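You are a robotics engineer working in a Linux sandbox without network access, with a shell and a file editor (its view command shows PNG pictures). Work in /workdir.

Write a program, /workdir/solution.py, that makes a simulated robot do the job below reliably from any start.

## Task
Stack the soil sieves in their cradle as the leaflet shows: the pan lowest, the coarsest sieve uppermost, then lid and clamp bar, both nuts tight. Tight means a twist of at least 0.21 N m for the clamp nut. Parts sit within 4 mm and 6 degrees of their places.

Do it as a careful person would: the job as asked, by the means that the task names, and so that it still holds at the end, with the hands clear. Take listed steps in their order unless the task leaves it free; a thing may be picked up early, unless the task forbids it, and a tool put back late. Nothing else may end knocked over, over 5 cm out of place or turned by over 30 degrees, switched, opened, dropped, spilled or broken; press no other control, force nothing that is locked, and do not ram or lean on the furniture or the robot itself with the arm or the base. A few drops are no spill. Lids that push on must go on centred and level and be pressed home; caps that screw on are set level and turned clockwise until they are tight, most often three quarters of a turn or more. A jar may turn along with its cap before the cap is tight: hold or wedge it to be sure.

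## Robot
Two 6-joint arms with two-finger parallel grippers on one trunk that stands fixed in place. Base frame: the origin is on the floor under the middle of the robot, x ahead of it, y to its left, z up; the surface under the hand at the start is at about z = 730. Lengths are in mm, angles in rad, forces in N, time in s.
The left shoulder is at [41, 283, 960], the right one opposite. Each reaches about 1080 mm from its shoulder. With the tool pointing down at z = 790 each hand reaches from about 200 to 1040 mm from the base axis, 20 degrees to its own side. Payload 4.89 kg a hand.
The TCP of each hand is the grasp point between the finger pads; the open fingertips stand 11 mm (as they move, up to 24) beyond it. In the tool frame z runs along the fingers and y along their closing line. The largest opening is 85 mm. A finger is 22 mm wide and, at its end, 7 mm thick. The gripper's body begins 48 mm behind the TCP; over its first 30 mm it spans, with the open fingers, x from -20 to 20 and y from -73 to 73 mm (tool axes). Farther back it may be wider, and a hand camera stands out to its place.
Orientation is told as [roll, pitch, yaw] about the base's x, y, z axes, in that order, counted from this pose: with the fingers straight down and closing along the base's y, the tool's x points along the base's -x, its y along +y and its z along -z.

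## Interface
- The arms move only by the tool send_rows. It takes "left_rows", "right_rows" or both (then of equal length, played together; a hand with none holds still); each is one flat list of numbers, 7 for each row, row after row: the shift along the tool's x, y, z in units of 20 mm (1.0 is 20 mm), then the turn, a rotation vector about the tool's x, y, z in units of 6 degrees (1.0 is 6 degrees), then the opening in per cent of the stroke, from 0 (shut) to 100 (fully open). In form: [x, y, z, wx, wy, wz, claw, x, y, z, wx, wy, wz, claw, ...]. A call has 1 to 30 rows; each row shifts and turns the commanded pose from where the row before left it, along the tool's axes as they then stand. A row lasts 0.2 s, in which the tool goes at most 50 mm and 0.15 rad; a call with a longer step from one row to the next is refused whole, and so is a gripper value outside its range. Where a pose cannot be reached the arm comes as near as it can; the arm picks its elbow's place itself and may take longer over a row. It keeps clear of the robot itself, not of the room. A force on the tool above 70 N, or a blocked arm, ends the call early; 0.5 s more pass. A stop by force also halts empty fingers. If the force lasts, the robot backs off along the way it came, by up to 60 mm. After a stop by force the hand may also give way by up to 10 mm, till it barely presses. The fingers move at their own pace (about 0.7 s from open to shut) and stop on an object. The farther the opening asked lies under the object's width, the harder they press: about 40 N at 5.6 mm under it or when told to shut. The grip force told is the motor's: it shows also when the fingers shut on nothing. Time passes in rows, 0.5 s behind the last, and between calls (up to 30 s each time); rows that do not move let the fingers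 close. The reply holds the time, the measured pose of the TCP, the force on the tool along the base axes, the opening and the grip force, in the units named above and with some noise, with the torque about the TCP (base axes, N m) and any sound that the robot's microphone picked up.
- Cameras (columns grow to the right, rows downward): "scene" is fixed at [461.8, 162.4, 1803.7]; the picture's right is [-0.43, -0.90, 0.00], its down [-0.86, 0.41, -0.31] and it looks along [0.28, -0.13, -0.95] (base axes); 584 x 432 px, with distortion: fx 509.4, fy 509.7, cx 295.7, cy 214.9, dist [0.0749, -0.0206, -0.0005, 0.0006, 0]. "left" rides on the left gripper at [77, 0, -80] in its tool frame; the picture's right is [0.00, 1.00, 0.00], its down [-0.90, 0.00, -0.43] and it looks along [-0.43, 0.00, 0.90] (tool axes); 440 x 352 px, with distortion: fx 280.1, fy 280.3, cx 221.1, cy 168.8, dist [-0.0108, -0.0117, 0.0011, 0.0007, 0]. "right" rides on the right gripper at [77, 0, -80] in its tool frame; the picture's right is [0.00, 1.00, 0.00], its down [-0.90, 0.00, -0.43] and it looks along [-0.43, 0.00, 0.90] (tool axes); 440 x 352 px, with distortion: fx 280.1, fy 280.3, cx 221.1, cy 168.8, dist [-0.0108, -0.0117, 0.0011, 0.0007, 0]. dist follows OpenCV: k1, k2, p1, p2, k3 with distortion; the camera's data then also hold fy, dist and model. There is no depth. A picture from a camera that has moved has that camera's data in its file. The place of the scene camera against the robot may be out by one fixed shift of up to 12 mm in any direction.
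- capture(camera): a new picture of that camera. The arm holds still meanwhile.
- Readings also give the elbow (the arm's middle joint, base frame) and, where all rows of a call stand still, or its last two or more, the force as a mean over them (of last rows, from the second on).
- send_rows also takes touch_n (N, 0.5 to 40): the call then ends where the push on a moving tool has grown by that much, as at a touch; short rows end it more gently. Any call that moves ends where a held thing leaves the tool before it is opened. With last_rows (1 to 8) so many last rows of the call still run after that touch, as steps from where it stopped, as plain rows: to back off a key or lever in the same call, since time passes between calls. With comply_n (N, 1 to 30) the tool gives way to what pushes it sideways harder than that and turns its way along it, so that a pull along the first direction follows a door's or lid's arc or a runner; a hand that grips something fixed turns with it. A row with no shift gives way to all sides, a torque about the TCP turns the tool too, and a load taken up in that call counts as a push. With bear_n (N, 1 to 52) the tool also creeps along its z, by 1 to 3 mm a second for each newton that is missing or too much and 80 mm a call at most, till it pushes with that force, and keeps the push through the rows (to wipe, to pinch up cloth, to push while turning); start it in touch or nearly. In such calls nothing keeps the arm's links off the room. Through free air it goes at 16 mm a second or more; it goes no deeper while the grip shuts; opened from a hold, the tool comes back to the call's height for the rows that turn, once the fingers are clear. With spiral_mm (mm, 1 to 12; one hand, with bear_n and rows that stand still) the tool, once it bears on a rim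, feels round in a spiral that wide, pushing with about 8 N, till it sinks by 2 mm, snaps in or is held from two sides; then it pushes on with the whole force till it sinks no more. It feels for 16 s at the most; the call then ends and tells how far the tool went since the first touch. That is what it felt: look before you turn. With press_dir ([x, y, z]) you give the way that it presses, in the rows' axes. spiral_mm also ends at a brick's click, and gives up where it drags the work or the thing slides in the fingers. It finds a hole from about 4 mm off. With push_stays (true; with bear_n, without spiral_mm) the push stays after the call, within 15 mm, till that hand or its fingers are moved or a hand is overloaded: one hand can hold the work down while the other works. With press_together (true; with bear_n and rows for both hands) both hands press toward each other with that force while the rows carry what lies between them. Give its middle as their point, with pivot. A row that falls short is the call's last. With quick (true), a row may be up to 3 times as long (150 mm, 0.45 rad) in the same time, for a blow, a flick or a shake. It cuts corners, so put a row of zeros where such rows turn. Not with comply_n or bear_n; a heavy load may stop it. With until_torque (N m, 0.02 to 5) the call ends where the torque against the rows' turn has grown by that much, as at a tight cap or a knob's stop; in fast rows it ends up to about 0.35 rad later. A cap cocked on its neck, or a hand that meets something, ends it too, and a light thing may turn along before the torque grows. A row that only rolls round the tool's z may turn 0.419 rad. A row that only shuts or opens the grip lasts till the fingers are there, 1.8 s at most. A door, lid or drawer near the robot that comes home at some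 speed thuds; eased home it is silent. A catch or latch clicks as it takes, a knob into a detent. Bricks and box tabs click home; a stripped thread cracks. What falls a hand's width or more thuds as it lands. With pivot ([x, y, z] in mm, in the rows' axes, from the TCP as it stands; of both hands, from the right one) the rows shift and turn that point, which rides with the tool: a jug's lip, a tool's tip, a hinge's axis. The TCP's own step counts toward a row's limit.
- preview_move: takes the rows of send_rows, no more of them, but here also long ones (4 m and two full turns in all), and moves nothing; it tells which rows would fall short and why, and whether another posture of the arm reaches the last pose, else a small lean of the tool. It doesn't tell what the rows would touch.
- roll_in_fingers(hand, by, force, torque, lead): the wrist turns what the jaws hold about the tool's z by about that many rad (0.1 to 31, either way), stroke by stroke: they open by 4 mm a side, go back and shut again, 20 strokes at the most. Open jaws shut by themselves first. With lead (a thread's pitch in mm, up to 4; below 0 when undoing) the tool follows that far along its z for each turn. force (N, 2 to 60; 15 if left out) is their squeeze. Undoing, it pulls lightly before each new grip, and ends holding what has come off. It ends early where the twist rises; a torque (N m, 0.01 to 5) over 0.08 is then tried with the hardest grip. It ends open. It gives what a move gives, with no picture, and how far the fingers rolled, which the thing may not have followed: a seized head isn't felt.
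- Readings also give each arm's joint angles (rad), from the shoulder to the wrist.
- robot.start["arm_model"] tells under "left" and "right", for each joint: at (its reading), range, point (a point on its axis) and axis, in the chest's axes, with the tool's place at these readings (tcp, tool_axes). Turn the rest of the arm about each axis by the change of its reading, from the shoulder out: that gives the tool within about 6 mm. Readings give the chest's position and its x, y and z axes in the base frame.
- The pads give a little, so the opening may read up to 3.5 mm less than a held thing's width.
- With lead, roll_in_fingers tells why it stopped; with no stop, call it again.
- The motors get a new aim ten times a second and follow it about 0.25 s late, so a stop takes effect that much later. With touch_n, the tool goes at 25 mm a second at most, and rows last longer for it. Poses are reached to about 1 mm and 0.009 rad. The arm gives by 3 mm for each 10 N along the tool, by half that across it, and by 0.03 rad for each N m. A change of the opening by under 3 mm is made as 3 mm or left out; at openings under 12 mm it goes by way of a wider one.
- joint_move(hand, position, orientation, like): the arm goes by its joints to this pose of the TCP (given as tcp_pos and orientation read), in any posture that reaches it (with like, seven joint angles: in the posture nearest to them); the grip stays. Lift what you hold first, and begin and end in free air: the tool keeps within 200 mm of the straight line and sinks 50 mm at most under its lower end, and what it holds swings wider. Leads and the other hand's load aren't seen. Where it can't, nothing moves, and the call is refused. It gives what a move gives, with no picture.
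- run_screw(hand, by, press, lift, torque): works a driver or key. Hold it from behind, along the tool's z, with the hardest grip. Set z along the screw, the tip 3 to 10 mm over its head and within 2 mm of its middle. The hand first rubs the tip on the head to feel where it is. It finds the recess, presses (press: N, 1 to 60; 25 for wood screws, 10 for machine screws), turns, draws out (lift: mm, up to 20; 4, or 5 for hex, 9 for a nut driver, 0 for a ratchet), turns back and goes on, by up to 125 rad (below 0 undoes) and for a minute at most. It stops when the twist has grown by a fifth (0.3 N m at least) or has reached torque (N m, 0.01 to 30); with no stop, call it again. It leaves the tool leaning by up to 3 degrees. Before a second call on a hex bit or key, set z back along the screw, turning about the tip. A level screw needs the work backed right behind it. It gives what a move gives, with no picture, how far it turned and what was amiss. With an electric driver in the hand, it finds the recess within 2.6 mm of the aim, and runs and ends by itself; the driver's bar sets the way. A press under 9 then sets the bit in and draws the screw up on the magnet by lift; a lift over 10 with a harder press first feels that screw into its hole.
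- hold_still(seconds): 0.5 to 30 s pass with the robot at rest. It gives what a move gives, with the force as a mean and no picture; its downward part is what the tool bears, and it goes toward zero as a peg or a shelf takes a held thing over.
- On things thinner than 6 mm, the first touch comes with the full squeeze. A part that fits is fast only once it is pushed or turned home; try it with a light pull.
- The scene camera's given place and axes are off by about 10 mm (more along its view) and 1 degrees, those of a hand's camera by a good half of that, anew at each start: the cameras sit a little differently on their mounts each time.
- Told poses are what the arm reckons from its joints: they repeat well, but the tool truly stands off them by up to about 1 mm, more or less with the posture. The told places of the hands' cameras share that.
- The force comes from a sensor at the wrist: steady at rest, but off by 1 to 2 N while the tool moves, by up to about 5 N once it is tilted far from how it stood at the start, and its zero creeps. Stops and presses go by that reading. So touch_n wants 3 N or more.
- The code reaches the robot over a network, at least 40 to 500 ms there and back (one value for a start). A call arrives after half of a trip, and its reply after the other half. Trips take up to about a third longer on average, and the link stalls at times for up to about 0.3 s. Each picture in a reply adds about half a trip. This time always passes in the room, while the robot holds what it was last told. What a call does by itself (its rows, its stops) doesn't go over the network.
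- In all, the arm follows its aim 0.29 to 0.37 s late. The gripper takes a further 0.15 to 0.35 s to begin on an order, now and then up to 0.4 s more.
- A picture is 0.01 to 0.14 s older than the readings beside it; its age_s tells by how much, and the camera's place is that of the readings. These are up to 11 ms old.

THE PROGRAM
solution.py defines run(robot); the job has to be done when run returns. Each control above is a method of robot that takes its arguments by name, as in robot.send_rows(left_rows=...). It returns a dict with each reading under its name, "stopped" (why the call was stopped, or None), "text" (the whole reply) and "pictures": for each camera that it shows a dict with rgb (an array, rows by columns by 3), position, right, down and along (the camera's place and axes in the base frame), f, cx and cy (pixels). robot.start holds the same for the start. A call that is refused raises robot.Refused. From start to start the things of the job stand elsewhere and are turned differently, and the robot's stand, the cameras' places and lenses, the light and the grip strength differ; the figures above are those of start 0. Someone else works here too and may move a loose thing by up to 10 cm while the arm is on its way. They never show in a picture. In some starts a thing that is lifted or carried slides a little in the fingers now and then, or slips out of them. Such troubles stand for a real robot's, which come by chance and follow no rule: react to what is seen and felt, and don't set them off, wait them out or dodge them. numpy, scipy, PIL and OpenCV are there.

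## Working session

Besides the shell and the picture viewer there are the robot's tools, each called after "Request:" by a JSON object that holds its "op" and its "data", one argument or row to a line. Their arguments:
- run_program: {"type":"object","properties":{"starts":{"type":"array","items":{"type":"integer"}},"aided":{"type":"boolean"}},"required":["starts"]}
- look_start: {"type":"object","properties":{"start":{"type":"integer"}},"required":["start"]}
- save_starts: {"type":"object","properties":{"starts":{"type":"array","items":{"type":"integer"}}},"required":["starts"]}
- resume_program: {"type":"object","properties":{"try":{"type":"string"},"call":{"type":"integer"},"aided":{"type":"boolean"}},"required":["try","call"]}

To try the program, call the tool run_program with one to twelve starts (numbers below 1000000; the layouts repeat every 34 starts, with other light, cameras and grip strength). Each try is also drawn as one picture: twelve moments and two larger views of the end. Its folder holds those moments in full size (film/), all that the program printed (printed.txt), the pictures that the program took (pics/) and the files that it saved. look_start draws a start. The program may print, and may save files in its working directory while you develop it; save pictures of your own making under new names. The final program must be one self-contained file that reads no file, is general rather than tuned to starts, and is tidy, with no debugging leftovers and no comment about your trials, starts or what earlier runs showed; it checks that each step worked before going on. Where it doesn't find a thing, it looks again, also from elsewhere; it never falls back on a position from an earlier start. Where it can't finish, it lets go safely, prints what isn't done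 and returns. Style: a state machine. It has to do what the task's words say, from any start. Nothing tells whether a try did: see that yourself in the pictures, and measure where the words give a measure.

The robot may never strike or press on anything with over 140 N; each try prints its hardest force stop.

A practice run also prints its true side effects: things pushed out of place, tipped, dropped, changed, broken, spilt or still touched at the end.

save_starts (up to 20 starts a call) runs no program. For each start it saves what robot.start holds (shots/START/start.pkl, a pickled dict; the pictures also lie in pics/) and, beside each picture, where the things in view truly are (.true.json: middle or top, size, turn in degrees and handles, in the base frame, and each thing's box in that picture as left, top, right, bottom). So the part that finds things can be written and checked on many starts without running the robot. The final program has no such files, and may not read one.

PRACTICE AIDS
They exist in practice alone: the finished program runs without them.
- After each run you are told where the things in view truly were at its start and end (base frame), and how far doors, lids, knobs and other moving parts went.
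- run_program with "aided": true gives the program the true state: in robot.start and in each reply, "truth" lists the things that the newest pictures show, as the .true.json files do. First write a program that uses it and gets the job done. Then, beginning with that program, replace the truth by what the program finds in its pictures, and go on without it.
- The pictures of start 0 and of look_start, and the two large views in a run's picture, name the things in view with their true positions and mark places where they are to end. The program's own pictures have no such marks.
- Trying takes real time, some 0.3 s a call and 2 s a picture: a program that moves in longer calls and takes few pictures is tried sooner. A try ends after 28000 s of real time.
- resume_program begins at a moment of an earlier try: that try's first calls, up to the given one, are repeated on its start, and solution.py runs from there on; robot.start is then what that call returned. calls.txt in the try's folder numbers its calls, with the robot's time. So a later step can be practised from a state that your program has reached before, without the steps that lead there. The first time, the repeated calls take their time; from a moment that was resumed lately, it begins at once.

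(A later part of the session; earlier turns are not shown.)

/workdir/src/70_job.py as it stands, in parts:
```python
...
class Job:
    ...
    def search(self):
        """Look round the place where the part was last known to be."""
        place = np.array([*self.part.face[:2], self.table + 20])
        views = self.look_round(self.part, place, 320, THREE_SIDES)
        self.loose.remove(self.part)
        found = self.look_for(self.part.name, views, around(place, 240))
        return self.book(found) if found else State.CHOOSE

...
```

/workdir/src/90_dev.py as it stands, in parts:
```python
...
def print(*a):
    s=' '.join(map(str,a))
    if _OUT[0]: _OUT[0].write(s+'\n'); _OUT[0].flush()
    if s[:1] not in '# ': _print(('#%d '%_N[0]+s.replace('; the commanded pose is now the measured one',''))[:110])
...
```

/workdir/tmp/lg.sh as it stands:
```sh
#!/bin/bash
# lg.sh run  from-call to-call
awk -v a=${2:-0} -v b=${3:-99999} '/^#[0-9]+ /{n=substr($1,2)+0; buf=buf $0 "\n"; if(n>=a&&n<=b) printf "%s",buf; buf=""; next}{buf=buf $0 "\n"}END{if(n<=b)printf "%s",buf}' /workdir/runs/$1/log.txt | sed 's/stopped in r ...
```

```bash
cd /workdir && for r in 027_start35 027_start4 027_start46; do echo "== $r"; n=$(grep -n "set_down -> LINE_UP" runs/$r/log.txt | head -1 | cut -d: -f1); m=$(grep -n "set_down -> LINE_UP" runs/$r/log.txt | tail -1 | cut -d: -f1); grep -n "set_down -> LINE_UP" runs/$r/log.txt | cut -d: -f1 | tr '\n' ' '; echo; done; W=150 tmp/lg.sh 027_start35 375 500 | grep -v "^ ! "
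```

```text
== 027_start35
138 145 152 159 166 173 180 208 
== 027_start4
183 189 195 201 207 213 219 
== 027_start46
162 168 174 180 210 216 222 228 
 seen purple sieve: [781.8 -51.9 867.9] t0.2 y5 m0.81 (3 views)
#377 t636 c3 r check -> CHOOSE cradle [782.8 -53.3 730. ] t0.0 y30 m0.86
#388 t636 c0 r choose -> INSPECT ======== lid
 seen lid: [ 665.4 -430.3 737.9] t0.2 y-0 m0.78 (2 views)
#388 t649 c2 r inspect -> GRASP 
 grip [ 665.4 -430.4 776.8] t0.2 y-15 rel tilt 0 twist -1 slack 324 gap 304
 seen lid: [ 665.4 -430.2 737.9] t0.2 y-0 m0.78 (3 views)
 feel_in True off [0.5 0.1 0.6] w18.1 F[ 1.1 -1.1 1.5]
#394 t664 c2 r grasp -> CARRY held [ 0.2 0.2 -39.3] t6.4 y15 m0.77 w18.1
 climb at [ 821.6 -198.2 825. ]
#403 t675 c1 r carry -> LINE_UP goal [786.8 -52.1 929. ] t6.4 y20 twist 2 slack 53
 base purple sieve shift [-0.3 0. 0. ] m0.77
#409 t675 c1 r line_up -> CARRY held [ 3.3 0.3 -36. ] t30.1 y15 m0.77 w18.1
#410 t681 c0 r carry -> LINE_UP goal [790.1 -66.7 922.8] t30.1 y-60 twist -68 slack 72
 base purple sieve shift [0. 0. 0.] m0.00
 base cradle shift [ 0.1 -0.3 0. ] m0.69
#412 t681 c1 r line_up -> SET_DOWN held [ 3.3 0.2 -36. ] t30.1 y15 m0.76 w18.1
 height 9.8 off [0.3 0. ] F[-1.6 -1.4 -0.8]
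#413 t686 c0 r set_down -> LINE_UP 
 base purple sieve shift [0. 0. 0.] m0.00
 base cradle shift [ 0.1 -0.2 0. ] m0.67
#417 t686 c1 r line_up -> SET_DOWN held [ 3.2 0.1 -35.8] t30.1 y15 m0.76 w18.1
 height 7.6 off [0.1 0.1] F[-1.1 -1.3 -0.3]
#418 t693 c0 r set_down -> LINE_UP 
 base purple sieve shift [0. 0. 0.] m0.00
 base cradle shift [ 0. -0.1 -0. ] m0.69
#422 t693 c1 r line_up -> SET_DOWN held [ 3.3 0.1 -36.1] t30.0 y15 m0.78 w18.1
 height 7.4 off [0. 0.1] F[-1.5 -1.4 0.5]
#423 t699 c0 r set_down -> LINE_UP 
 base purple sieve shift [0. 0. 0.] m0.00
 base cradle shift [ 0.1 -0.1 0. ] m0.79
#427 t699 c1 r line_up -> SET_DOWN held [ 2.9 0.1 -35.4] t30.1 y15 m0.78 w18.1
 height 8.2 off [0.2 0. ] F[-2. -1.7 0.2]
#428 t705 c0 r set_down -> LINE_UP 
 base purple sieve shift [0. 0. 0.] m0.00
 base cradle shift [ 0.4 -0.2 -0. ] m0.71
#432 t705 c1 r line_up -> SET_DOWN held [ 3.8 0.1 -36.8] t30.0 y15 m0.77 w18.1
 height 6.5 off [ 0.7 -0.1] F[-1.9 -0.8 -0.6]
#433 t711 c0 r set_down -> LINE_UP 
 base purple sieve shift [0. 0. 0.] m0.00
 base cradle shift [-0.1 -0.4 -0. ] m0.66
#437 t711 c1 r line_up -> SET_DOWN held [ 3.6 -0. -36.4] t30.0 y15 m0.75 w18.1
 height 7.1 off [-0.3 0.4] F[-2.2 -1.2 -0.4]
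#438 t719 c0 r set_down -> LINE_UP 
 base purple sieve shift [0. 0. 0.] m0.00
 base cradle shift [ 0.1 -0.1 -0. ] m0.73
#444 t719 c1 r line_up -> SET_DOWN held [ 3.3 0. -35.9] t30.0 y15 m0.81 w18.1
 height 6.1 off [-0. 0.7] F[-1.1 -1.5 0.6]
#445 t727 c0 r set_down -> LINE_UP 
 base purple sieve shift [0. 0. 0.] m0.00
 base cradle shift [ 0.1 -0.2 0. ] m0.72
#451 t727 c1 r line_up -> SET_DOWN held [ 3.2 0. -35.8] t30.0 y15 m0.81 w18.1
 height 8.0 off [0.5 0.1] F[-0.7 -1.5 0.8]
#452 t733 c0 r set_down -> SET_ASIDE 
 height 18.0 off [0.9 0.3] F[ 1.3 -0.1 2.2]
#456 t751 c2 r set_aside -> CHECK 
 seen purple sieve: [784.2 -55.2 867.8] t0.1 y5 m0.87 (3 views)
#464 t769 c3 l check -> CHOOSE cradle [783.6 -51.6 730. ] t0.0 y30 m0.82
#476 t757 c0 r choose -> INSPECT ======== purple sieve
 seen purple sieve: [783. -57. 867.8] t0.6 y5 m0.87 (2 views)
#478 t789 c2 r inspect -> GRASP 
 grip [783.2 -57.2 890.9] t0.6 y20 rel tilt 0 twist 3 slack 97 gap 5
 seen purple sieve: [783. -57. 867.8] t0.5 y5 m0.86 (3 views)
 feel_in True off [-0.1 0.2 0.8] w78.8 F[ 0. -0.7 1.2]
#485 t804 c2 r grasp -> CARRY held [ 0.1 0.4 -23.5] t0.2 y-15 m0.72 w78.8
#494 t807 c0 r carry -> LINE_UP goal [783.7 -52. 891.5] t0.0 y20 twist 2 slack 95
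 base orange sieve shift [ 0.5 -0. 0. ] m0.10
 base cradle shift [-0.9 -1.6 0. ] m0.84
#496 t807 c1 r line_up -> SET_DOWN held [ 0.1 0.4 -23.7] t0.3 y-15 m0.76 w78.8
 height 6.0 off [0.4 1.2] F[ 0.2 -0.9 3. ]
#497 t816 c0 r set_down -> LINE_UP 
```

```bash
cd /workdir && sh() { sed -n "$2,$3p" runs/$1/log.txt | sed 's/stopped in row [0-9]* ([a-z]* hand)//; s/  */ /g' | grep -vE "^ ! |set_down -> LINE_UP|climb at|inspect -> GRASP" | cut -c1-140; }; echo == 4; sh 027_start4 168 250; echo == 46; sh 027_start46 147 240
```

```text
== 4
#528 t1070 c2 r check -> CHOOSE cradle [784.3 -13.6 730. ] t0.0 y156 m0.87
#540 t1070 c0 r choose -> INSPECT ======== nut
 seen nut: [ 906.4 -175.5 737.9] t0.9 y0 m0.80 (2 views)
 grip [ 906.5 -175.1 767. ] t0.9 y-30 rel tilt 0 twist -38 slack 43 gap 19
 seen nut: [ 906.4 -175.5 737.9] t0.9 y0 m0.82 (3 views)
 feel_in True off [-0.2 0.1 1.1] w30.0 F[ 0.1 -0.4 -0.1]
#546 t1104 c2 r grasp -> CARRY held [ -2.3 -0.1 -28.2] t1.7 y30 m0.95 w30.0
#557 t1118 c1 r carry -> LINE_UP goal [726.1 14.6 948.7] t0.0 y26 twist 2 slack 95
 base bar shift [-0.2 0.1 -0. ] m0.74
#563 t1118 c1 r line_up -> SET_DOWN held [ -2.3 -0.2 -28. ] t1.7 y30 m0.87 w30.0
 height 6.2 off [0.5 0.1] F[-0.5 -0.2 0.6]
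 base bar shift [-0. 0.1 0. ] m0.72
#569 t1126 c1 r line_up -> SET_DOWN held [ -2.3 -0.2 -27.9] t1.7 y30 m0.88 w30.0
 height 5.4 off [-0.6 -0.5] F[-0.7 -0.6 -0.1]
 base bar shift [-0.2 -0.1 -0. ] m0.77
#574 t1135 c1 r line_up -> SET_DOWN held [ -2.3 -0.3 -27.7] t1.7 y30 m0.88 w30.0
 height 5.4 off [-0.3 0.3] F[-1.2 -0.9 0.1]
 base bar shift [-0.3 -0.1 -0. ] m0.77
#580 t1144 c1 r line_up -> SET_DOWN held [ -2.3 -0.3 -27.7] t1.7 y30 m0.88 w30.0
 height 6.7 off [0.5 0.2] F[-0.3 -0.1 0.3]
 base bar shift [-0.2 -0.1 -0. ] m0.76
#586 t1153 c1 r line_up -> SET_DOWN held [ -2.2 -0.3 -27.6] t1.8 y30 m0.86 w30.0
 height 2.4 off [ 0.1 -0.5] F[-0.1 0. 0.4]
 base bar shift [-0.2 0.2 -0. ] m0.76
#592 t1163 c1 r line_up -> SET_DOWN held [ -2.3 -0.2 -27.8] t1.8 y30 m0.84 w30.0
 height 6.5 off [-0.7 0.3] F[-0.6 0.1 0.4]
 base bar shift [-0.4 0.3 -0. ] m0.78
#599 t1173 c1 r line_up -> SET_DOWN held [ -2.2 -0.1 -27.8] t1.8 y30 m0.85 w30.0
 height 6.6 off [-0.2 0.4] F[-0.1 -0.2 0. ]
 base bar shift [-0.2 0.4 0. ] m0.75
#606 t1184 c1 r line_up -> SET_DOWN held [ -2.2 -0.1 -27.5] t1.8 y30 m0.85 w30.0
 height 5.9 off [-0. 0.1] F[-0.5 0.6 -0.1]
#607 t1194 c0 r set_down -> SET_ASIDE 
 height 2.0 off [-0.8 -0.8] F[-0.1 0. -0.2]
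#613 t1213 c2 r set_aside -> CHECK 
 seen bar: [784.8 -14.1 900.7] t0.1 y-24 m0.88 (3 views)
#621 t1229 c2 r check -> CHOOSE cradle [784.4 -13.6 730. ] t0.0 y156 m0.86
#631 t1229 c0 r choose -> INSPECT ======== nut
 seen nut: [ 706. -110.6 730. ] t0.6 y40 m0.81 (2 views)
 grip [ 706.3 -110.5 759.1] t0.6 y10 rel tilt 0 twist -5 slack 209 gap 26
 seen nut: [ 705.8 -110.8 730.1] t0.8 y40 m0.82 (3 views)
 feel_in True off [0.1 0.4 0.5] w29.2 F[-0.1 -0.2 -0.2]
#636 t1257 c2 r grasp -> CARRY held [ -0.1 -0.1 -29.8] t0.1 y30 m0.86 w29.2
#645 t1264 c1 r carry -> LINE_UP goal [724.3 13.6 950.3] t0.0 y26 twist 2 slack 97
 base bar shift [-0.4 -0.3 -0. ] m0.75
#648 t1264 c1 r line_up -> SET_DOWN held [ -0.1 -0.2 -28.1] t0.1 y30 m0.85 w29.2
 height -0.6 off [-0.4 0. ] F[-0.3 0.2 0.3]
#649 t1276 c0 r set_down -> SCREW 
 base nut shift [-0.3 -0.2 0.2] m0.84
 feel_in True off [0.3 0.2 0.4] w29.2 F[ 0.1 -0.4 -0.1]
 roll 18.326 7 [724.0, 13.7, 947.4] [-0.01, 0.04, 0.03]
 roll 14.347 6 [724.0, 13.9, 945.1] [0.01, 0.04, 0.02]
#655 t1418 c1 r screw -> CHECK 
 seen nut: [723.8 13.3 913.5] t0.9 y56 m0.80 (3 views)
== 46
#410 t806 c2 r check -> CHOOSE cradle [743.4 -50.7 730. ] t0.0 y100 m0.87
#422 t806 c0 r choose -> INSPECT ======== nut
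 seen nut: [ 915.5 -218.3 738.2] t1.9 y-0 m0.81 (2 views)
 grip [ 916.3 -217.8 767.3] t1.9 y-0 rel tilt 0 twist -5 slack 39 gap 89
 seen nut: [ 915.6 -218.2 738.2] t1.5 y0 m0.82 (3 views)
 feel_in True off [-0.7 -0.3 -0.2] w29.6 F[-0.4 0. 0.6]
#428 t837 c1 r grasp -> CARRY held [ -0.6 0.3 -26. ] t2.1 y0 m0.89 w29.6
#437 t848 c1 r carry -> LINE_UP goal [ 756.5 -115.5 946.5] t2.1 y15 twist 1 slack 120
 base bar shift [-0. -0.1 0. ] m0.86
#443 t848 c1 r line_up -> SET_DOWN held [ -0.1 0.5 -27.1] t0.4 y0 m0.94 w29.6
 height 5.1 off [-0.5 0. ] F[-2.1 -0.7 0.2]
 base bar shift [-0.2 0.1 -0. ] m0.84
#448 t856 c1 r line_up -> SET_DOWN held [ -0.2 0.3 -27.7] t0.4 y0 m0.92 w29.6
 height 5.2 off [ 0. -0.2] F[-1.1 -0.4 0.4]
 base bar shift [-0.2 0.1 -0. ] m0.83
#453 t863 c1 r line_up -> SET_DOWN held [ -0.2 0.5 -27.7] t0.5 y0 m0.91 w29.6
 height 5.1 off [0. 0.] F[-1.3 -0.9 1.1]
 base bar shift [-0.1 0. -0. ] m0.83
#458 t870 c1 r line_up -> SET_DOWN held [ -0.2 0.6 -27.3] t0.5 y0 m0.95 w29.6
 height 6.2 off [ 0.8 -0.2] F[-1. -0.4 1.2]
 base bar shift [-0.1 -0.2 -0. ] m0.84
#464 t878 c1 r line_up -> SET_DOWN held [ -0.2 0.5 -27.4] t0.5 y0 m0.95 w29.6
 height 1.5 off [ 0. -0.2] F[-0.4 -1.3 1.6]
#465 t888 c0 r set_down -> SCREW 
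 base nut shift [ 0.1 0.4 -0.4] m0.90
 feel_in True off [ 0.3 -0.6 0.9] w29.6 F[-0.3 -3.6 1.2]
 roll 18.326 7 [754.3, -116.4, 947.6] [0.15, -0.07, 0.0]
 roll 15.708 6 [754.2, -117.1, 945.6] [0.09, -0.07, -0.01]
 roll 1.658 2 [754.3, -116.6, 946.1] [0.16, -0.04, -0.02]
#470 t1054 c1 r screw -> CHECK 
 seen nut: [ 754.3 -116.2 913. ] t0.6 y15 m0.80 (3 views)
#484 t1068 c3 r check -> CHOOSE cradle [743.2 -50.7 730. ] t0.0 y100 m0.89
#493 t1068 c0 r choose -> INSPECT ======== nut
 seen nut: [ 917.4 -414.9 734.6] t37.1 y-6 m0.72 (2 views)
 grip [ 913.6 -432.1 757.9] t37.1 y-96 rel tilt 0 twist -76 slack 91 gap 356
 seen nut: [ 917.5 -415. 734.6] t37.0 y-13 m0.69 (3 views)
 feel_in True off [-0.1 0.1 0.8] w30.1 F[-1. -1.4 0.9]
#499 t1103 c2 r grasp -> CARRY held [ -0.8 0.6 -27.2] t3.3 y83 m0.77 w30.1
#510 t1118 c1 r carry -> LINE_UP goal [731.2 13.4 947.7] t3.3 y22 twist -1 slack 107
 base bar shift [-0.2 -0.6 0. ] m0.91
#516 t1118 c1 r line_up -> SET_DOWN held [ -0.8 0.5 -27.2] t3.3 y83 m0.95 w30.1
 height 4.0 off [-0.8 -0.1] F[-1.1 -1.2 0.1]
 base bar shift [-0.1 -0.6 0. ] m0.92
#522 t1127 c1 r line_up -> SET_DOWN held [ -0.8 0.6 -26.9] t3.3 y83 m0.92 w30.1
 height 4.6 off [-0.5 -0.5] F[-0.5 -1.5 1.7]
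 base bar shift [-0. -0.5 -0. ] m0.91
#527 t1135 c1 r line_up -> SET_DOWN held [ -0.8 0.6 -27.6] t3.3 y83 m0.93 w30.1
 height 3.8 off [-0.6 -0.1] F[-0.8 0.1 1.2]
 base bar shift [-0.1 -0.1 -0. ] m0.90
#534 t1145 c1 r line_up -> SET_DOWN held [ -0.8 0.6 -27.4] t3.3 y83 m0.93 w30.1
 height 5.5 off [0.2 0.3] F[ 0.1 -1.2 2. ]
 base bar shift [-0.2 -0. -0. ] m0.93
#540 t1154 c1 r line_up -> SET_DOWN held [ -0.8 0.7 -26.9] t3.4 y83 m0.92 w30.1
 height 1.2 off [-0.1 0.1] F[ 0. -2. 2.7]
#541 t1163 c0 r set_down -> SCREW 
 base nut shift [-0.1 0.1 -0.4] m0.88
 feel_in True off [ 0.8 -0.4 0.1] w30.1 F[ 0.7 -3.3 1.6]
 roll 18.326 7 [730.9, 13.7, 946.2] [0.13, 0.0, -0.04]
 roll 15.708 6 [730.9, 14.1, 942.2] [0.11, -0.02, -0.05]
 roll 1.658 2 [731.1, 13.9, 942.2] [0.18, 0.01, -0.03]
#546 t1330 c1 r screw -> CHECK 
```

```bash
cd /workdir && cat src/30_vision.py
```

```text
# --------------------------------------------------------------- pictures

CHROMA = np.array([[0.707, -0.707, 0.0], [0.408, 0.408, -0.816]])
HUES = {"yellow sieve": 75, "blue sieve": -112, "red sieve": 33,
        "green sieve": 154, "orange sieve": 50, "purple sieve": -65}
MOUNT_ERROR = (5, 5, 5, 0.012, 0.012, 0.012)
SWAY_ERROR = (0.15, 0.15, 0.15, 0.0004, 0.0004, 0.0004)


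@dataclass
class Camera:
    """What is learnt about a hand camera: the error of its mount and its colour cast."""
    mount: np.ndarray = field(default_factory=frame)
    cast: np.ndarray = field(default_factory=lambda: np.ones(3))


class View:
    """A hand camera's picture."""

    def __init__(self, picture, camera, tool, opening):
        axes = np.column_stack([picture[k] for k in ("right", "down", "along")])
        self.told = frame(picture["position"], Rotation.from_matrix(axes).as_matrix())
        self.camera, self.opening = camera, opening
        self.sway = np.eye(4)
        self.screens = [Body(fingers_shape(opening), tool)]
        self.focal = np.array([picture["f"], picture.get("fy", picture["f"])], float)
        self.middle = np.array([picture["cx"], picture["cy"]], float)
        self.dist = np.array(picture.get("dist", np.zeros(5)), float)
        rgb = np.asarray(picture["rgb"], np.float32)
        self.size = np.array(rgb.shape[1::-1])
        self.rgb = cv2.GaussianBlur(rgb * (120 / max(np.percentile(rgb, 70), 20)), (0, 0), 0.6)

    @property
    def pose(self):
        return self.told @ self.sway @ self.camera.mount

    @property
    def eye(self):
        return self.pose[:3, 3]

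    def project(self, points):
        local = apply(inverse(self.pose), points)
        depth = np.maximum(local[..., 2], 1e-3)
        x, y = np.clip(local[..., 0] / depth, -1.5, 1.5), np.clip(local[..., 1] / depth, -1.5, 1.5)
        k1, k2, p1, p2, k3 = self.dist
        r2 = x * x + y * y
        radial = 1 + r2 * (k1 + r2 * (k2 + r2 * k3))
        u = x * radial + 2 * p1 * x * y + p2 * (r2 + 2 * x * x)
        v = y * radial + p1 * (r2 + 2 * y * y) + 2 * p2 * x * y
        return np.stack([u, v], -1) * self.focal + self.middle

    def shows(self, pixels, margin=4):
        return np.all((pixels > margin) & (pixels < self.size - 1 - margin), axis=-1)

    def sample(self, pixels, image=None):
        """Colours at a two-dimensional array of pixels."""
        pixels = pixels.astype(np.float32)
        return cv2.remap(self.rgb if image is None else image, pixels[..., 0], pixels[..., 1],
                         cv2.INTER_LINEAR, borderMode=cv2.BORDER_REPLICATE)


class Outline:
    """The edges of a body that a view should show, and the picture's edges near them."""

    STEP = 0.5      # offsets count in grains: a pixel's width on the body,
    FINEST = 0.62   # but no less than this

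    def __init__(self, view, body, others, reach):
        eye = view.eye
        points, tangents = body.shape.edges(apply(inverse(body.pose), eye))
        world = apply(body.pose, points)
        tangents = tangents @ body.pose[:3, :3].T
        distance = np.linalg.norm(world - eye, axis=1)
        rays = (world - eye) / distance[:, None]
        across = unit(np.cross(tangents, rays))
        grain = np.maximum(distance / view.focal[0], self.FINEST)[:, None]
        pixels = view.project(world)
        along = view.project(world + tangents * grain) - pixels
        normals = unit(along[:, ::-1] * (1, -1))
        normals *= np.sum((view.project(world + across * grain) - pixels) * normals, axis=1, keepdims=True)
        along = unit(along) * np.linalg.norm(normals, axis=1, keepdims=True)

        casts = unit(np.vstack([world + k * across * 1.3 * grain for k in (-1, 0, 1)]) - eye)
        depth, stuff = (a.reshape(3, -1) for a in first_hit([body], eye, casts))
        cover, behind = (a.reshape(3, -1) for a in first_hit([*others, *view.screens], eye, casts))
        stuff = np.where(cover < depth, np.where(np.isin(behind, (SHADE, PALE)), NOTHING, behind), stuff)
        seen = view.shows(pixels) & (depth[1] > distance - 2.5) & np.all(cover > distance - 1, axis=0)
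        seen &= np.all(stuff != SCREEN, axis=0) & (np.abs(np.sum(tangents * rays, axis=1)) < 0.97)
        seen &= (stuff[0] != stuff[2]) | (stuff[0] == PALE)
        grazing = np.abs(depth[[0, 2]] - distance).min(axis=0) > 6 * grain[:, 0]
        seen &= ~grazing | (np.arange(len(seen)) >= len(body.shape.points))

        self.view, self.count = view, int(seen.sum())
        self.points, self.across, self.pixels = points[seen], across[seen], pixels[seen]
        self.normals, self.scale = normals[seen], 1 / grain[seen, 0]
        self.offsets = np.arange(-reach, reach + 0.01, self.STEP)
        self.strength = np.zeros((self.count, len(self.offsets)))
        if self.count:
            self.strength = self.contrast(along[seen], stuff[0, seen], stuff[2, seen], HUES.get(body.name))

    def contrast(self, along, before, after, hue):
        """Edge strength across each edge point, counting only steps of the right kind."""
        steps = np.arange(-2, len(self.offsets) + 2) * self.STEP + self.offsets[0]
        line = self.pixels[:, None] + steps[None, :, None] * self.normals[:, None]
        colours = sum(self.view.sample(line + k * along[:, None]) for k in (-1.2, 0, 1.2)) / 3
        change = (colours[:, 4:] + colours[:, 3:-1] - colours[:, 1:-3] - colours[:, :-4]) / 2
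        level = colours.mean(axis=(1, 2))[:, None] + 30
        strength = np.linalg.norm(change, axis=2) / level
        strength[LIGHTER[after, before][:, None] * change.sum(axis=2) < 0] = 0
        if hue is None:
            return strength
        richer = ((after == PAINT).astype(int) - (before == PAINT))[:, None]
        cast = self.view.camera.cast
        gain = richer * (change * cast.mean() / cast @ (compass(np.radians(hue))[:2] @ CHROMA)) / level
        return np.where(richer == 0, strength, np.maximum(2 * gain, 0))

    def matches(self, spread):
        """For each point the offset of the likeliest edge, and how plain that edge is."""
        left, mid, right = self.strength[:, :-2], self.strength[:, 1:-1], self.strength[:, 2:]
        liking = np.sqrt(mid) * (mid >= left) * (mid > right)
        liking = liking * np.exp(-0.5 * (self.offsets[1:-1] / spread) ** 2)
        rows, best = np.arange(self.count), liking.argmax(axis=1)
        a, b, c = left[rows, best], mid[rows, best], right[rows, best]
        fine = np.clip(0.5 * (a - c) / np.minimum(a - 2 * b + c, -1e-9), -0.5, 0.5)
        plain = np.clip((b - 0.025) / 0.09, 0, 1) * (liking[rows, best] > 0)
        return self.offsets[1:-1][best] + fine * self.STEP, plain

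    def agreement(self):
        offsets, plain = self.matches(1.5)
        return float(np.sum(plain * np.exp(-0.5 * (offsets / 0.9) ** 2)))


def rate(body, views, others=()):
    """The share of the body's visible edges that the pictures bear out."""
    outlines = [Outline(view, body, others, 3) for view in views]
    return sum(o.agreement() for o in outlines) / max(sum(o.count for o in outlines), 30 * len(views))


def evidence(body, views, others=()):
    """How much the pictures speak for the body: its edges that are there, against those that are not."""
    outlines = [Outline(view, body, others, 3) for view in views]
    return sum(outline.agreement() - 0.35 * outline.count for outline in outlines)


def fit(body, views, freedom, others=(), reaches=(6, 4, 3, 2, 2), calibrate=False, axes=np.eye(3)):
    """The body moved so that its edges lie on those in the pictures.

    freedom holds the expected errors of its place (3) and turn (3) along the given axes.  With
    calibrate, the camera's mount is fitted too, and so is a slight sway of each view.
    """
    start, pose = body.pose, body.pose
    spreads = np.array(freedom, float)
    if calibrate:
        spreads = np.r_[spreads, MOUNT_ERROR, np.tile(SWAY_ERROR, len(views))]
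    for reach in reaches:
        rows, misses, weights = [], [], []
        for k, view in enumerate(views):
            outline = Outline(view, body.at(pose), others, reach + 1)
            offsets, plain = outline.matches(reach * 0.7)
            world, across = apply(pose, outline.points), outline.across
            row = np.zeros((outline.count, len(spreads)))
            row[:, :6] = np.hstack([across @ axes, np.cross(world - pose[:3, 3], across) @ axes])
            if calibrate:
                own = view.pose[:3, :3]
                row[:, 6:12] = -np.hstack([across @ own, np.cross(world - view.eye, across) @ own])
                row[:, 12 + 6 * k:18 + 6 * k] = row[:, 6:12]
            rows.append(row * outline.scale[:, None])
            misses.append(offsets)
            weights.append(plain)
        rows, misses, weights = np.vstack(rows), np.concatenate(misses), np.concatenate(weights)
        drift = [(pose - start)[:3, 3] @ axes, turn_between(start, pose) @ axes]
        if calibrate:
            for error in [views[0].camera.mount] + [view.sway for view in views]:
                drift += [error[:3, 3], turn_between(np.eye(4), error)]
        step = np.zeros(len(spreads))
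        for width in np.geomspace(reach * 0.7, 0.5, 5):
            trust = weights / (1 + ((misses - rows @ step) / width) ** 2) ** 2
            step = np.linalg.solve(rows.T @ (rows * trust[:, None]) + np.diag(spreads ** -2),
                                   rows.T @ (misses * trust) - np.concatenate(drift) / spreads ** 2)
        pose = moved(pose, axes @ step[:3], axes @ step[3:6])
        if calibrate:
            changes = [frame(s[:3], turn(s[3:])) for s in step[6:].reshape(-1, 6)]
            views[0].camera.mount = views[0].camera.mount @ changes[0]
            for view, change in zip(views, changes[1:]):
                view.sway = view.sway @ change
    body = body.at(pose)
    body.match = rate(body, views, others)
    return body
```

```bash
cd /workdir && cat src/40_finding.py
```

```text
# ----------------------------------------------------------------- finding

TABLE = 730.0
WORKTOP = ((520.0, 1090.0), (-720.0, 720.0))
TABLE_TINT = np.array([1.07, 1.005, 0.92])
LEAST_MATCH, LEAST_HELD_MATCH = 0.45, 0.33


def level_grid(xs, ys, height):
    return np.stack(np.meshgrid(xs, ys, [height], indexing="ij"), -1)[:, :, 0]


def colour_cast(views, table):
    """A camera's cast, from the bare table: the warmer of the light surfaces that it sees."""
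    grid = level_grid(np.arange(640, 1000, 8.0), np.arange(-560, 560, 8.0), table)
    colours = np.vstack([view.sample(view.project(grid))[view.shows(view.project(grid))] for view in views])
    colours = colours[(colours.mean(axis=1) > 70) & (colours.max(axis=1) < 250)]
    warmth = colours[:, 0] / (colours[:, 2] + 1)
    low, high = np.percentile(warmth, [55, 85])
    return np.median(colours[(warmth >= low) & (warmth <= high)], axis=0) / TABLE_TINT


def tone(body, views, stuff, others=()):
    """Lightness (the table's is 1), saturation and hue in degrees of the body's surfaces of that stuff."""
    steps = np.linspace(-1, 1, 41) * body.shape.size
    points = apply(body.pose, level_grid(steps, steps, 0.7 * body.shape.face).reshape(-1, 3))
    colours = [np.ones((1, 3))]
    for view in views:
        rays, pixels = unit(points - view.eye), view.project(points)
        depth, met = first_hit([body], view.eye, rays)
        free = (first_hit([*others, *view.screens], view.eye, rays)[0] > depth) & view.shows(pixels)
        colours.append(view.sample(pixels[None])[0][free & np.isin(met, stuff)] / view.camera.cast)
    colour = np.median(np.vstack(colours), axis=0)
    a, b = CHROMA @ colour / colour.mean()
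    return colour.mean(), np.hypot(a, b), np.degrees(np.arctan2(b, a))


def name_of(body, views, others=()):
    """The name of the thing that has this shape and these colours; None if there is none."""
    shape = UPRIGHT.get(body.shape, body.shape)
    stuff = {SIEVE: [PAINT], NUT: [DARK, DIM], PAN: [SHADE]}.get(shape, [PALE])
    light, saturation, hue = tone(body, views, stuff, others)
    if shape is SIEVE:
        name = min(HUES, key=lambda name: abs(wrap(HUES[name] - hue, 360)))
        return name if saturation > 0.2 and abs(wrap(HUES[name] - hue, 360)) < 30 else None
    if shape is NUT:
        side = tone(body, views, [DARK], others)[0]     # its top may gleam
        return "nut" if min(light, side) < 0.55 and saturation < 0.2 else None
    name = {CRADLE: "cradle", PAN: "pan", LID: "lid", BAR: "bar"}[shape]
    return name if light > 0.3 and saturation < 0.2 else None


class Plan:
    """A view redrawn as from straight above, as a field of edge directions."""

    CELL = 2.0

    def __init__(self, view, height, area=WORKTOP):
        self.view, self.height = view, height
        grid = level_grid(*(np.arange(*span, self.CELL) for span in area), height)
        pixels = view.project(grid)
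        inside = view.shows(pixels, 2) & (np.linalg.norm(grid - view.eye, axis=2) < 1.6 * (view.eye[2] - height))
        window = np.ix_(*(shown | (shown.sum() < 4) for shown in (inside.any(axis=1), inside.any(axis=0))))
        self.grid = grid[window]
        picture = cv2.GaussianBlur(view.sample(pixels[window]), (0, 0), 0.5)
        gx, gy = (g / (picture.mean(axis=2, keepdims=True) + 30) for g in np.gradient(picture, axis=(0, 1)))
        edges = np.stack([np.sum(gx * gx - gy * gy, axis=2), np.sum(2 * gx * gy, axis=2)]) * inside[window]
        self.edges = (edges / (np.hypot(*edges) + 0.04 ** 2)).astype(np.float32)

    def spot(self, shape, foot, count=5, least=0.2):
        """Upright poses, standing at about this height, where the shape's top face fits the edges best."""
        eye = self.view.eye
        scale = (eye[2] - self.height) / (eye[2] - foot - shape.face)
        top = shape.on_top
        half = int(shape.size * scale / self.CELL) + 8
        yaws = np.arange(1 if shape.round else 30) * np.pi / 30
        answers = []
        for yaw in yaws:
            cells = np.round(shape.points[top] @ turn(UP * yaw).T * scale / self.CELL).astype(int) + half
            along = 2 * (np.arctan2(shape.tangents[top, 1], shape.tangents[top, 0]) + yaw)
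            answer = 0
            for edges, part in zip(self.edges, (-np.cos(along), -np.sin(along))):
                kernel = np.zeros((2 * half + 1, 2 * half + 1), np.float32)
                np.add.at(kernel, (cells[:, 0], cells[:, 1]), part / len(part))
                answer = answer + cv2.filter2D(edges, -1, cv2.GaussianBlur(kernel, (0, 0), 0.8),
                                               borderType=cv2.BORDER_CONSTANT)
            answers.append(answer)
        best = np.max(answers, axis=0)
        peaks = np.argwhere((best >= cv2.dilate(best, np.ones((13, 13)))) & (best > least))
        peaks = sorted(map(tuple, peaks), key=lambda cell: -best[cell])[:count]
        return [frame(eye + (self.grid[cell] - eye) / scale - UP * shape.face,
                      turn(UP * yaws[np.argmax([answer[cell] for answer in answers])])) for cell in peaks]


def sightings(views, foot, shapes, area, others=()):
    """Named bodies of these shapes that single views suggest, the likeliest first."""
    found = []
    for view in views:
        plan = Plan(view, foot + 18, area)
        for shape in shapes:
            slant = 1e-3 if shape is CRADLE else 0.15
            for pose in plan.spot(shape, foot):
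                body = fit(Body(shape, pose), [view], (8, 8, 3, slant, slant, 0.05), others, (5, 3, 2))
                body.name = name_of(body, [view], others)
                found += [body] if body.name else []
    return sorted(found, key=lambda body: -body.match)


def around(place, reach):
    return [(c - reach, c + reach) for c in place[:2]]


def overlap(a, b):
    """Whether two bodies claim the same place."""
    hulls = [cv2.convexHull(body.skin[:, :2].astype(np.float32)) for body in (a, b)]
    common = cv2.intersectConvexConvex(*hulls)[0]
    return common > 0.3 * min(map(cv2.contourArea, hulls))


def identify(views, foot, names, known, area=WORKTOP):
    """Those of the named parts that the views show standing at about this height."""
    wanted, found = Counter(names), []
    for rank in ([SIEVE], [UPTURNED[SIEVE]], [BAR, PAN, LID], [NUT]):
        shapes = [shape for shape in rank if UPRIGHT.get(shape, shape) in map(shape_of, +wanted)]
        candidates = []
        for body in sightings(views, foot, shapes, area, known) if shapes else ():
            if wanted[body.name] and not any(overlap(body, b) for b in known + found):
                if not any(b.name == body.name and apart(b.pose, body.pose) < 20 for b in candidates):
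                    candidates.append(body)
        trials = []
        for body in candidates[:14]:
            showing = [view for view in views if view.shows(view.project(body.face), 12)]
            if showing:
                body = measure(body, showing, known + found, 6)
                lies = abs(body.skin[:, 2].min() - foot) < 14
                if body.match > LEAST_MATCH and lies and name_of(body, showing, known + found) == body.name:
                    trials.append((body.match - 0.1 * (len(showing) == 1), body))
        for _, body in sorted(trials, key=lambda trial: -trial[0]):
            if wanted[body.name] and not any(overlap(body, b) for b in known + found):
                wanted[body.name] -= 1
                found.append(body)
    return found


def calibrate(cradle, views):
    """Fit the cradle and the mount of the camera that took these views; return the cradle."""
    camera, trials = views[0].camera, []
    before = camera.mount
    for shift in [np.zeros(3), *(12 * np.eye(3)), *(-12 * np.eye(3))]:
        camera.mount = moved(before, shift)
        for view in views:
            view.sway = np.eye(4)
        body = fit(cradle, views, (10, 10, 6, 1e-3, 1e-3, 0.05), reaches=(16, 12, 9, 6, 4, 3, 2, 2), calibrate=True)
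        trials.append((body, camera.mount))
        if min(rate(body, [view]) for view in views) > 0.72:
            break
    body, camera.mount = max(trials, key=lambda trial: trial[0].match)
    height = TABLE if abs(body.pose[2, 3] - TABLE) < 4 else body.pose[2, 3]
    level = frame((*body.pose[:2, 3], height), turn(UP * yaw_of(body.pose)))
    return fit(body.at(level), views, (5, 5, 0.01, 1e-5, 1e-5, 0.05), calibrate=True)


def measure(body, views, others=(), reach=12):
    """The body fitted to the views, from whichever of several slants fits best."""
    shape = body.shape
    if shape is CRADLE:
        return fit(body, views, (8, 8, 1e-3, 1e-5, 1e-5, 0.05), others, (reach, 8, 6, 4, 3, 2, 2))
    freedom = (8, 8, 8, 0.2, 0.2, 0.1)
    middle = frame(UP * 0.75 * shape.face)
    slants = [np.zeros(3), *(compass(np.arange(6) * np.pi / 3) * (0.6 if shape in (NUT, UPTURNED[LID]) else 0.22))]
    if shape is BAR:
        slants = [body.pose[:3, :2] @ tip for tip in product((0, -0.35, 0.35, -1.57, 1.57), (0, -0.1, 0.1))]
    trials = [fit(body.at(moved(body.pose @ middle, rotation=slant) @ inverse(middle)), views, freedom, others,
                  (reach, 0.7 * reach, 5, 3, 2)) for slant in slants]
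    best = max(trials, key=lambda trial: trial.match)
    trials = [fit(best.at(best.pose @ frame(UP * rise)), views, freedom, others, (3, 2, 2)) for rise in (0, -2.5, 2.5)]
    return max(trials, key=lambda trial: trial.match)


def reckon(part, views, others=()):
    """The part measured whichever way up it lies: as it is taken to, the other way up, or on its rim."""
    trials = [measure(part, views, others)]
    if part.shape in TWINS:
        upright = UPRIGHT.get(part.shape, part.shape)

        def posed(shape, slant):
            return Body(shape, frame(trials[0].middle, turn(slant)) @ frame(UP * -shape.height / 2), part.name)

        standing = [fit(posed(upright, np.pi / 2 * compass(yaw)), views, (8, 8, 12, 0.3, 0.3, 0.3), others, (12, 8, 5, 3))
                    for yaw in np.arange(8) * np.pi / 4]
        starts = [max(standing, key=lambda body: evidence(body, views, others)), posed(TWINS[part.shape], np.zeros(3))]
        starts += [posed(part.shape, np.zeros(3))] * (tilt_of(trials[0].pose) > 0.7)
        trials += [measure(start, views, others) for start in starts]
    best = max(trials, key=lambda body: evidence(body, views, others) * (1.15 if body is trials[0] else 1))
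    headlong = tilt_of(best.pose) > (np.pi - 1.9 if best.shape in UPRIGHT else 1.9)
    return best.turned_over() if headlong and best.shape in TWINS else best


def find_fallen(views, name, known, levels):
    """The named part, however it lies in one of these areas, each with its height; None if it is not seen."""
    shape, found = shape_of(name), []
    for foot, area in levels:
        seeds = []
        for body in sightings(views, foot, {shape, TWINS.get(shape, shape)}, area, known):
            if body.name == name and all(apart(body.pose, seed.pose) > 20 for seed in seeds):
                seeds.append(body)
        for body in seeds[:6]:
            showing = [view for view in views if view.shows(view.project(body.face), 12)]
            if showing:
                body = reckon(body, showing, known)
                leans = distance_from(known, body.skin).min() < 4
                rests = -14 < body.skin[:, 2].min() - foot < (40 if leans else 14)
                free = np.mean(distance_from(known, apply(body.pose, body.shape.points[body.shape.on_top])) > 2) > 0.6
                if rests and free and body.match > LEAST_MATCH and name_of(body, showing, known) == name:
                    found.append(body)
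    return max(found, key=lambda body: evidence(body, views, known), default=None)


def measure_held(part, view, tool, others):
    """The part fitted as it sits in the fingers.

    Most likely it has only sagged between the pads; but it may have slid anywhere over them, and swung.
    """
    level = unit(np.cross(UP, tool[:3, 1]))
    axes = np.column_stack([level, tool[:3, 1], np.cross(level, tool[:3, 1])])
    pinch = tool @ frame(UP * (finger_reach(view.opening) - 6))
    slides = [pinch @ frame((x, 0, z), turn((0, swing, 0))) @ inverse(pinch)
              for swing in (0, -0.15, 0.15, -0.35, 0.35) for x, z in ((0, 0), (0, 5), (0, -5), (6, 0), (-6, 0))]
    sags = [frame(-depth * UP) for depth in (0, 3, 6)]
    slid, sagged = (max((fit(part.at(change @ part.pose), [view], freedom, others, (7, 5, 3, 2, 2), axes=axes)
                         for change in changes), key=lambda body: body.match)
                    for changes, freedom in ((slides, (3, 0.4, 3, 0.003, 0.08, 0.01)),
                                             (sags, (0.12, 0.3, 3, 0.003, 0.004, 0.01))))
    return slid if slid.match > sagged.match + 0.06 else sagged


class Ground:
    """Where the views show bare table, as against boards, things and the floor beyond its edges."""

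    CELL = 4.0

    def __init__(self, views, table, cradle):
        grid = level_grid(*(np.arange(*span, self.CELL) for span in WORKTOP), table)
        bare = (cradle.distance(grid.reshape(-1, 3) + 6 * UP) < 8).reshape(grid.shape[:2])
        for view in views:
            pixels = view.project(grid)
            colours = cv2.blur(view.sample(pixels), (2, 2)) / view.camera.cast
            light = colours.mean(axis=2) + 1e-3
            tint = np.linalg.norm(colours / light[..., None] - TABLE_TINT, axis=2)
            bare |= view.shows(pixels) & (light > 0.5) & (tint < 0.065)
        bare = cv2.morphologyEx(bare.astype(np.uint8), cv2.MORPH_CLOSE, np.ones((5, 5)))
        self.width = self.CELL * cv2.distanceTransform(np.pad(bare, 1), cv2.DIST_L2, 3)

    def room(self, points):
        """How far the bare table reaches round each point."""
        cells = np.round((points[:, :2] - np.array(WORKTOP)[:, 0]) / self.CELL).astype(int) + 1
        return self.width[tuple(np.clip(cells, 0, np.array(self.width.shape) - 1).T)]
```

```bash
cd /workdir && ls -la runs/*/log.pkl 2>/dev/null | awk '{print $5,$9}' | tr '\n' ' '; cat > tmp/c26.py <<'EOF'
import re,sys,glob,numpy as np
np.set_printoptions(precision=1,suppress=True,linewidth=200)
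num=lambda s:np.array([float(x) for x in re.findall(r'-?\d+\.?\d*',s)])
kind=sys.argv[1]
for pat in sys.argv[2:]:
  for f in sorted(glob.glob('runs/%s_*/log.txt'%pat)):
    name=None; row=None
    for l in open(f):
        m=re.search('======== (.*)',l)
        if m: name=m[1]
        if not name or kind not in name: continue
        m=re.search(r'rel tilt (\d+)',l)
        if m: rel=m[1]
        m=re.search(r'feel_in True off \[(.*?)\]',l)
        if m: off=num(m[1])
        m=re.search(r'(grasp|line_up) -> \w+ held \[(.*?)\] t(\S+) .* w(\S+)',l)
        if m and m[1]=='grasp': row='%s rel%s offz%.1f w%s %s t%s'%(f.split('/')[1][1:].replace('_start','/'),rel,off[2],m[4],num(m[2]),m[3]); first=True
        elif m and row and first: row+=' > %s t%s h:'%(num(m[2]),m[3]); first='CARRY' in l
        m=re.search(r'height (\S+)',l)
        if m and row: row+=' '+m[1]
        if row and re.search('set_down -> (CHECK|SCREW|SET_ASIDE)',l): print(re.sub(' +',' ',row)); row=None
EOF
python3 tmp/c26.py nut 026 027
```

```text
37948635 runs/014_start0/log.pkl 35404345 runs/014_start8/log.pkl 834810 runs/016_start0/log.pkl 20679029 runs/017_start0/log.pkl 12965004 runs/018_start21/log.pkl 8737986 runs/018_start23/log.pkl 31442840 runs/019_start1/log.pkl 32597506 runs/019_start12/log.pkl 34500034 runs/019_start15/log.pkl 37885498 runs/019_start16/log.pkl 39604021 runs/019_start18/log.pkl 35374988 runs/019_start21/log.pkl 39539474 runs/019_start23/log.pkl 28286637 runs/020_start14/log.pkl 17571740 runs/020_start3/log.pkl 11399404 runs/021_start1/log.pkl 19599971 runs/022_start1/log.pkl 22689315 runs/024_start10/log.pkl 21413165 runs/024_start3/log.pkl 23627163 runs/025_start10/log.pkl 23775765 runs/025_start3/log.pkl 32515672 runs/026_start0/log.pkl 33247309 runs/026_start11/log.pkl 32433661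 runs/026_start13/log.pkl 32045968 runs/026_start17/log.pkl 38015625 runs/026_start19/log.pkl 34841604 runs/026_start2/log.pkl 34981447 runs/026_start20/log.pkl 29990940 runs/026_start22/log.pkl 34397118 runs/026_start8/log.pkl 38785465 runs/026_start9/log.pkl 33807640 runs/027_start36/log.pkl 37039059 runs/027_start39/log.pkl 35685029 runs/027_start40/log.pkl 38707297 runs/027_start43/log.pkl 31936295 runs/027_start44/log.pkl 31198792 runs/027_start46/log.pkl 34864331 runs/027_start51/log.pkl 26/0 rel0 offz-0.2 w30.1 [ -0.5 -0.1 -29.3] t0.1 > [ -0.5 -0. -29.2] t0.1 h: 0.2
26/0 rel35 offz0.5 w29.7 [ -7. 0. -28.8] t35.8 > [ -7.1 0.1 -28.9] t35.8 h: -0.0
26/11 rel0 offz-0.2 w29.6 [ -0.5 0.1 -28. ] t0.4 > [ -0.5 -0. -29.2] t0.4 h: -0.1
26/11 rel0 offz0.3 w28.8 [ 0.4 0. -29.8] t0.2 > [ 0.4 -0. -31.4] t0.3 h: -1.9
26/13 rel0 offz0.2 w29.6 [ 0.1 -0.1 -29. ] t0.5 > [ -2. -0.6 -27.5] t2.0 h: 6.7 6.6 6.5 6.8 2.1 6.8 6.7 1.9
26/13 rel0 offz0.9 w29.3 [ -1.7 -0.5 -28.2] t1.9 > [ -1.7 -0.5 -27.8] t1.9 h: 1.7
26/17 rel0 offz0.3 w28.8 [ -0. 0. -29.8] t0.4 > [ -0. -0.1 -26.5] t0.3 h: -0.7
26/17 rel0 offz0.6 w29.1 [ -0.1 -0. -29.6] t0.2 > [ -0.1 -0.1 -29.8] t0.3 h: -0.2
26/19 rel0 offz0.0 w29.4 [ 0.7 -0.1 -29.2] t1.2 > [ 0.7 -0.2 -29.5] t1.2 h: -0.1
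26/19 rel0 offz0.2 w29.4 [ -0.1 0.1 -29.5] t0.3 > [ -0.1 0.1 -29.3] t0.3 h: 0.4
26/2 rel25 offz-0.2 w29.9 [ -4.9 0.6 -27.8] t24.6 > [ -4.8 0.6 -27.5] t24.6 h: 0.2
26/2 rel0 offz-0.7 w29.6 [ 0.2 -0.1 -28. ] t0.6 > [ 0.2 0. -27.5] t0.6 h: 0.6
26/20 rel20 offz0.9 w30.0 [ -3.8 0.3 -29. ] t20.3 > [ -3.7 0.3 -29. ] t20.4 h: 0.1
26/20 rel0 offz-0.1 w28.8 [ 0.1 -0.2 -29.1] t0.5 > [ 0.1 -0.1 -28.5] t0.5 h: 0.4
26/22 rel5 offz-0.2 w30.1 [ -0.8 -0.2 -28.8] t4.9 > [ -0.8 -0.2 -29. ] t4.8 h: -0.3
26/22 rel0 offz0.1 w29.4 [ 0.6 0.1 -29.9] t0.5 > [ 0.6 -0.2 -29.2] t0.5 h: 0.2
26/7 rel0 offz-0.1 w30.0 [ -0.3 -0.1 -29. ] t0.1 > [ -0.3 -0.2 -28.5] t0.1 h: 0.4
26/7 rel0 offz0.3 w30.0 [ -0.9 -0. -29.4] t0.6 > [ -0.9 0.1 -28.9] t0.7 h: 0.1
26/8 rel10 offz-0.1 w29.6 [ -1.4 -0.2 -28.2] t9.9 > [ -1.3 -0.2 -27.6] t9.9 h: 0.9
26/8 rel5 offz0.1 w29.6 [ -1.4 0.1 -29.1] t5.1 > [ -1.4 -0.1 -29.1] t5.1 h: 0.4
26/9 rel0 offz0.3 w30.0 [ 0.6 0.2 -29.3] t0.6 > [ 0.6 0.2 -29.4] t0.6 h: 0.7
26/9 rel10 offz0.7 w29.2 [ -2. -0. -30.4] t8.7 > [ -1.9 -0. -29.8] t8.7 h: 0.5
27/35 rel5 offz0.1 w29.3 [ -0.7 0.1 -28.6] t4.6 > [ -0.6 0.3 -28.2] t4.6 h: 1.6
27/35 rel30 offz0.7 w29.6 [ -5.6 0.1 -29.5] t30.9 > [ -5.3 0.1 -29. ] t30.9 h: 0.3
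27/36 rel25 offz0.3 w29.6 [ -5. 0.1 -28.1] t24.6 > [ -4.8 0.2 -27.7] t24.6 h: 0.6
27/36 rel0 offz0.1 w29.6 [ 0. 0.1 -29.5] t0.2 > [ 0. 0.2 -29.5] t0.2 h: -0.1
27/39 rel0 offz-0.0 w30.0 [ 0.8 -0.4 -29.5] t0.2 > [ 0.8 -0.5 -28.9] t0.2 h: 0.7
27/39 rel0 offz-0.1 w28.8 [ 0.8 -0.3 -29.9] t0.4 > [ 0.7 -0.4 -30.1] t0.4 h: -0.3
27/4 rel0 offz1.1 w30.0 [ -2.3 -0.1 -28.2] t1.7 > [ -2.3 -0.2 -28. ] t1.7 h: 6.2 5.4 5.4 6.7 2.4 6.5 6.6 5.9
27/4 rel0 offz0.5 w29.2 [ -0.1 -0.1 -29.8] t0.1 > [ -0.1 -0.2 -28.1] t0.1 h: -0.6
27/4 rel0 offz0.6 w30.0 [ 0.9 -0.2 -30.2] t0.2 > [ 0.9 -0.1 -30.9] t0.2 h: -0.9
27/40 rel30 offz0.3 w29.1 [ -6. -0.1 -28. ] t31.2 > [ -5.9 -0.1 -27.9] t31.2 h: 0.2
27/40 rel0 offz0.3 w30.1 [ -0.2 0.1 -29.7] t0.5 > [ -0.2 0.1 -29.3] t0.5 h: 0.0
27/41 rel0 offz-0.0 w29.6 [ -0.1 0.1 -29.2] t0.2 > [ -0.1 0. -29. ] t0.2 h: 0.4
27/41 rel0 offz0.1 w30.0 [ -0.6 -0. -29.2] t1.2 > [ -0.6 -0. -29.7] t1.2 h: 0.4
27/43 rel0 offz0.8 w30.1 [ 0.1 0.1 -29.8] t0.3 > [ 0.1 0.3 -29.6] t0.3 h: 0.4
27/43 rel10 offz0.6 w29.2 [ -2.6 0.1 -29.7] t9.7 > [ -2.5 0.2 -29.1] t9.7 h: 0.6
27/44 rel0 offz0.2 w29.9 [ 0.3 -0.1 -29.3] t0.2 > [ 0.3 -0.1 -29.9] t0.2 h: -0.3
27/44 rel0 offz1.8 w29.6 [ 0. 0.1 -31.7] t0.0 > [ 0. 0.2 -31.9] t0.0 h: -0.6
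27/46 rel0 offz-0.2 w29.6 [ -0.6 0.3 -26. ] t2.1 > [ -0.1 0.5 -27.1] t0.4 h: 5.1 5.2 5.1 6.2 1.5
27/46 rel0 offz0.8 w30.1 [ -0.8 0.6 -27.2] t3.3 > [ -0.8 0.5 -27.2] t3.3 h: 4.0 4.6 3.8 5.5 1.2
27/51 rel0 offz-0.1 w29.3 [ -0.3 0.1 -28.3] t0.4 > [ -0.3 -0.2 -28.6] t0.4 h: 0.3
27/51 rel0 offz0.5 w29.3 [ 0.2 -0.1 -29.2] t0.6 > [ 0.2 -0.1 -29.2] t0.6 h: -0.1
27/53 rel0 offz-0.2 w29.5 [ 0.2 -0.1 -29.3] t0.1 > [ 0.2 -0.1 -29.3] t0.2 h: -0.0
27/53 rel0 offz0.2 w29.5 [ 0.2 0.1 -29.5] t0.3 > [ 0.2 -0.1 -29.3] t0.3 h: 0.3
```

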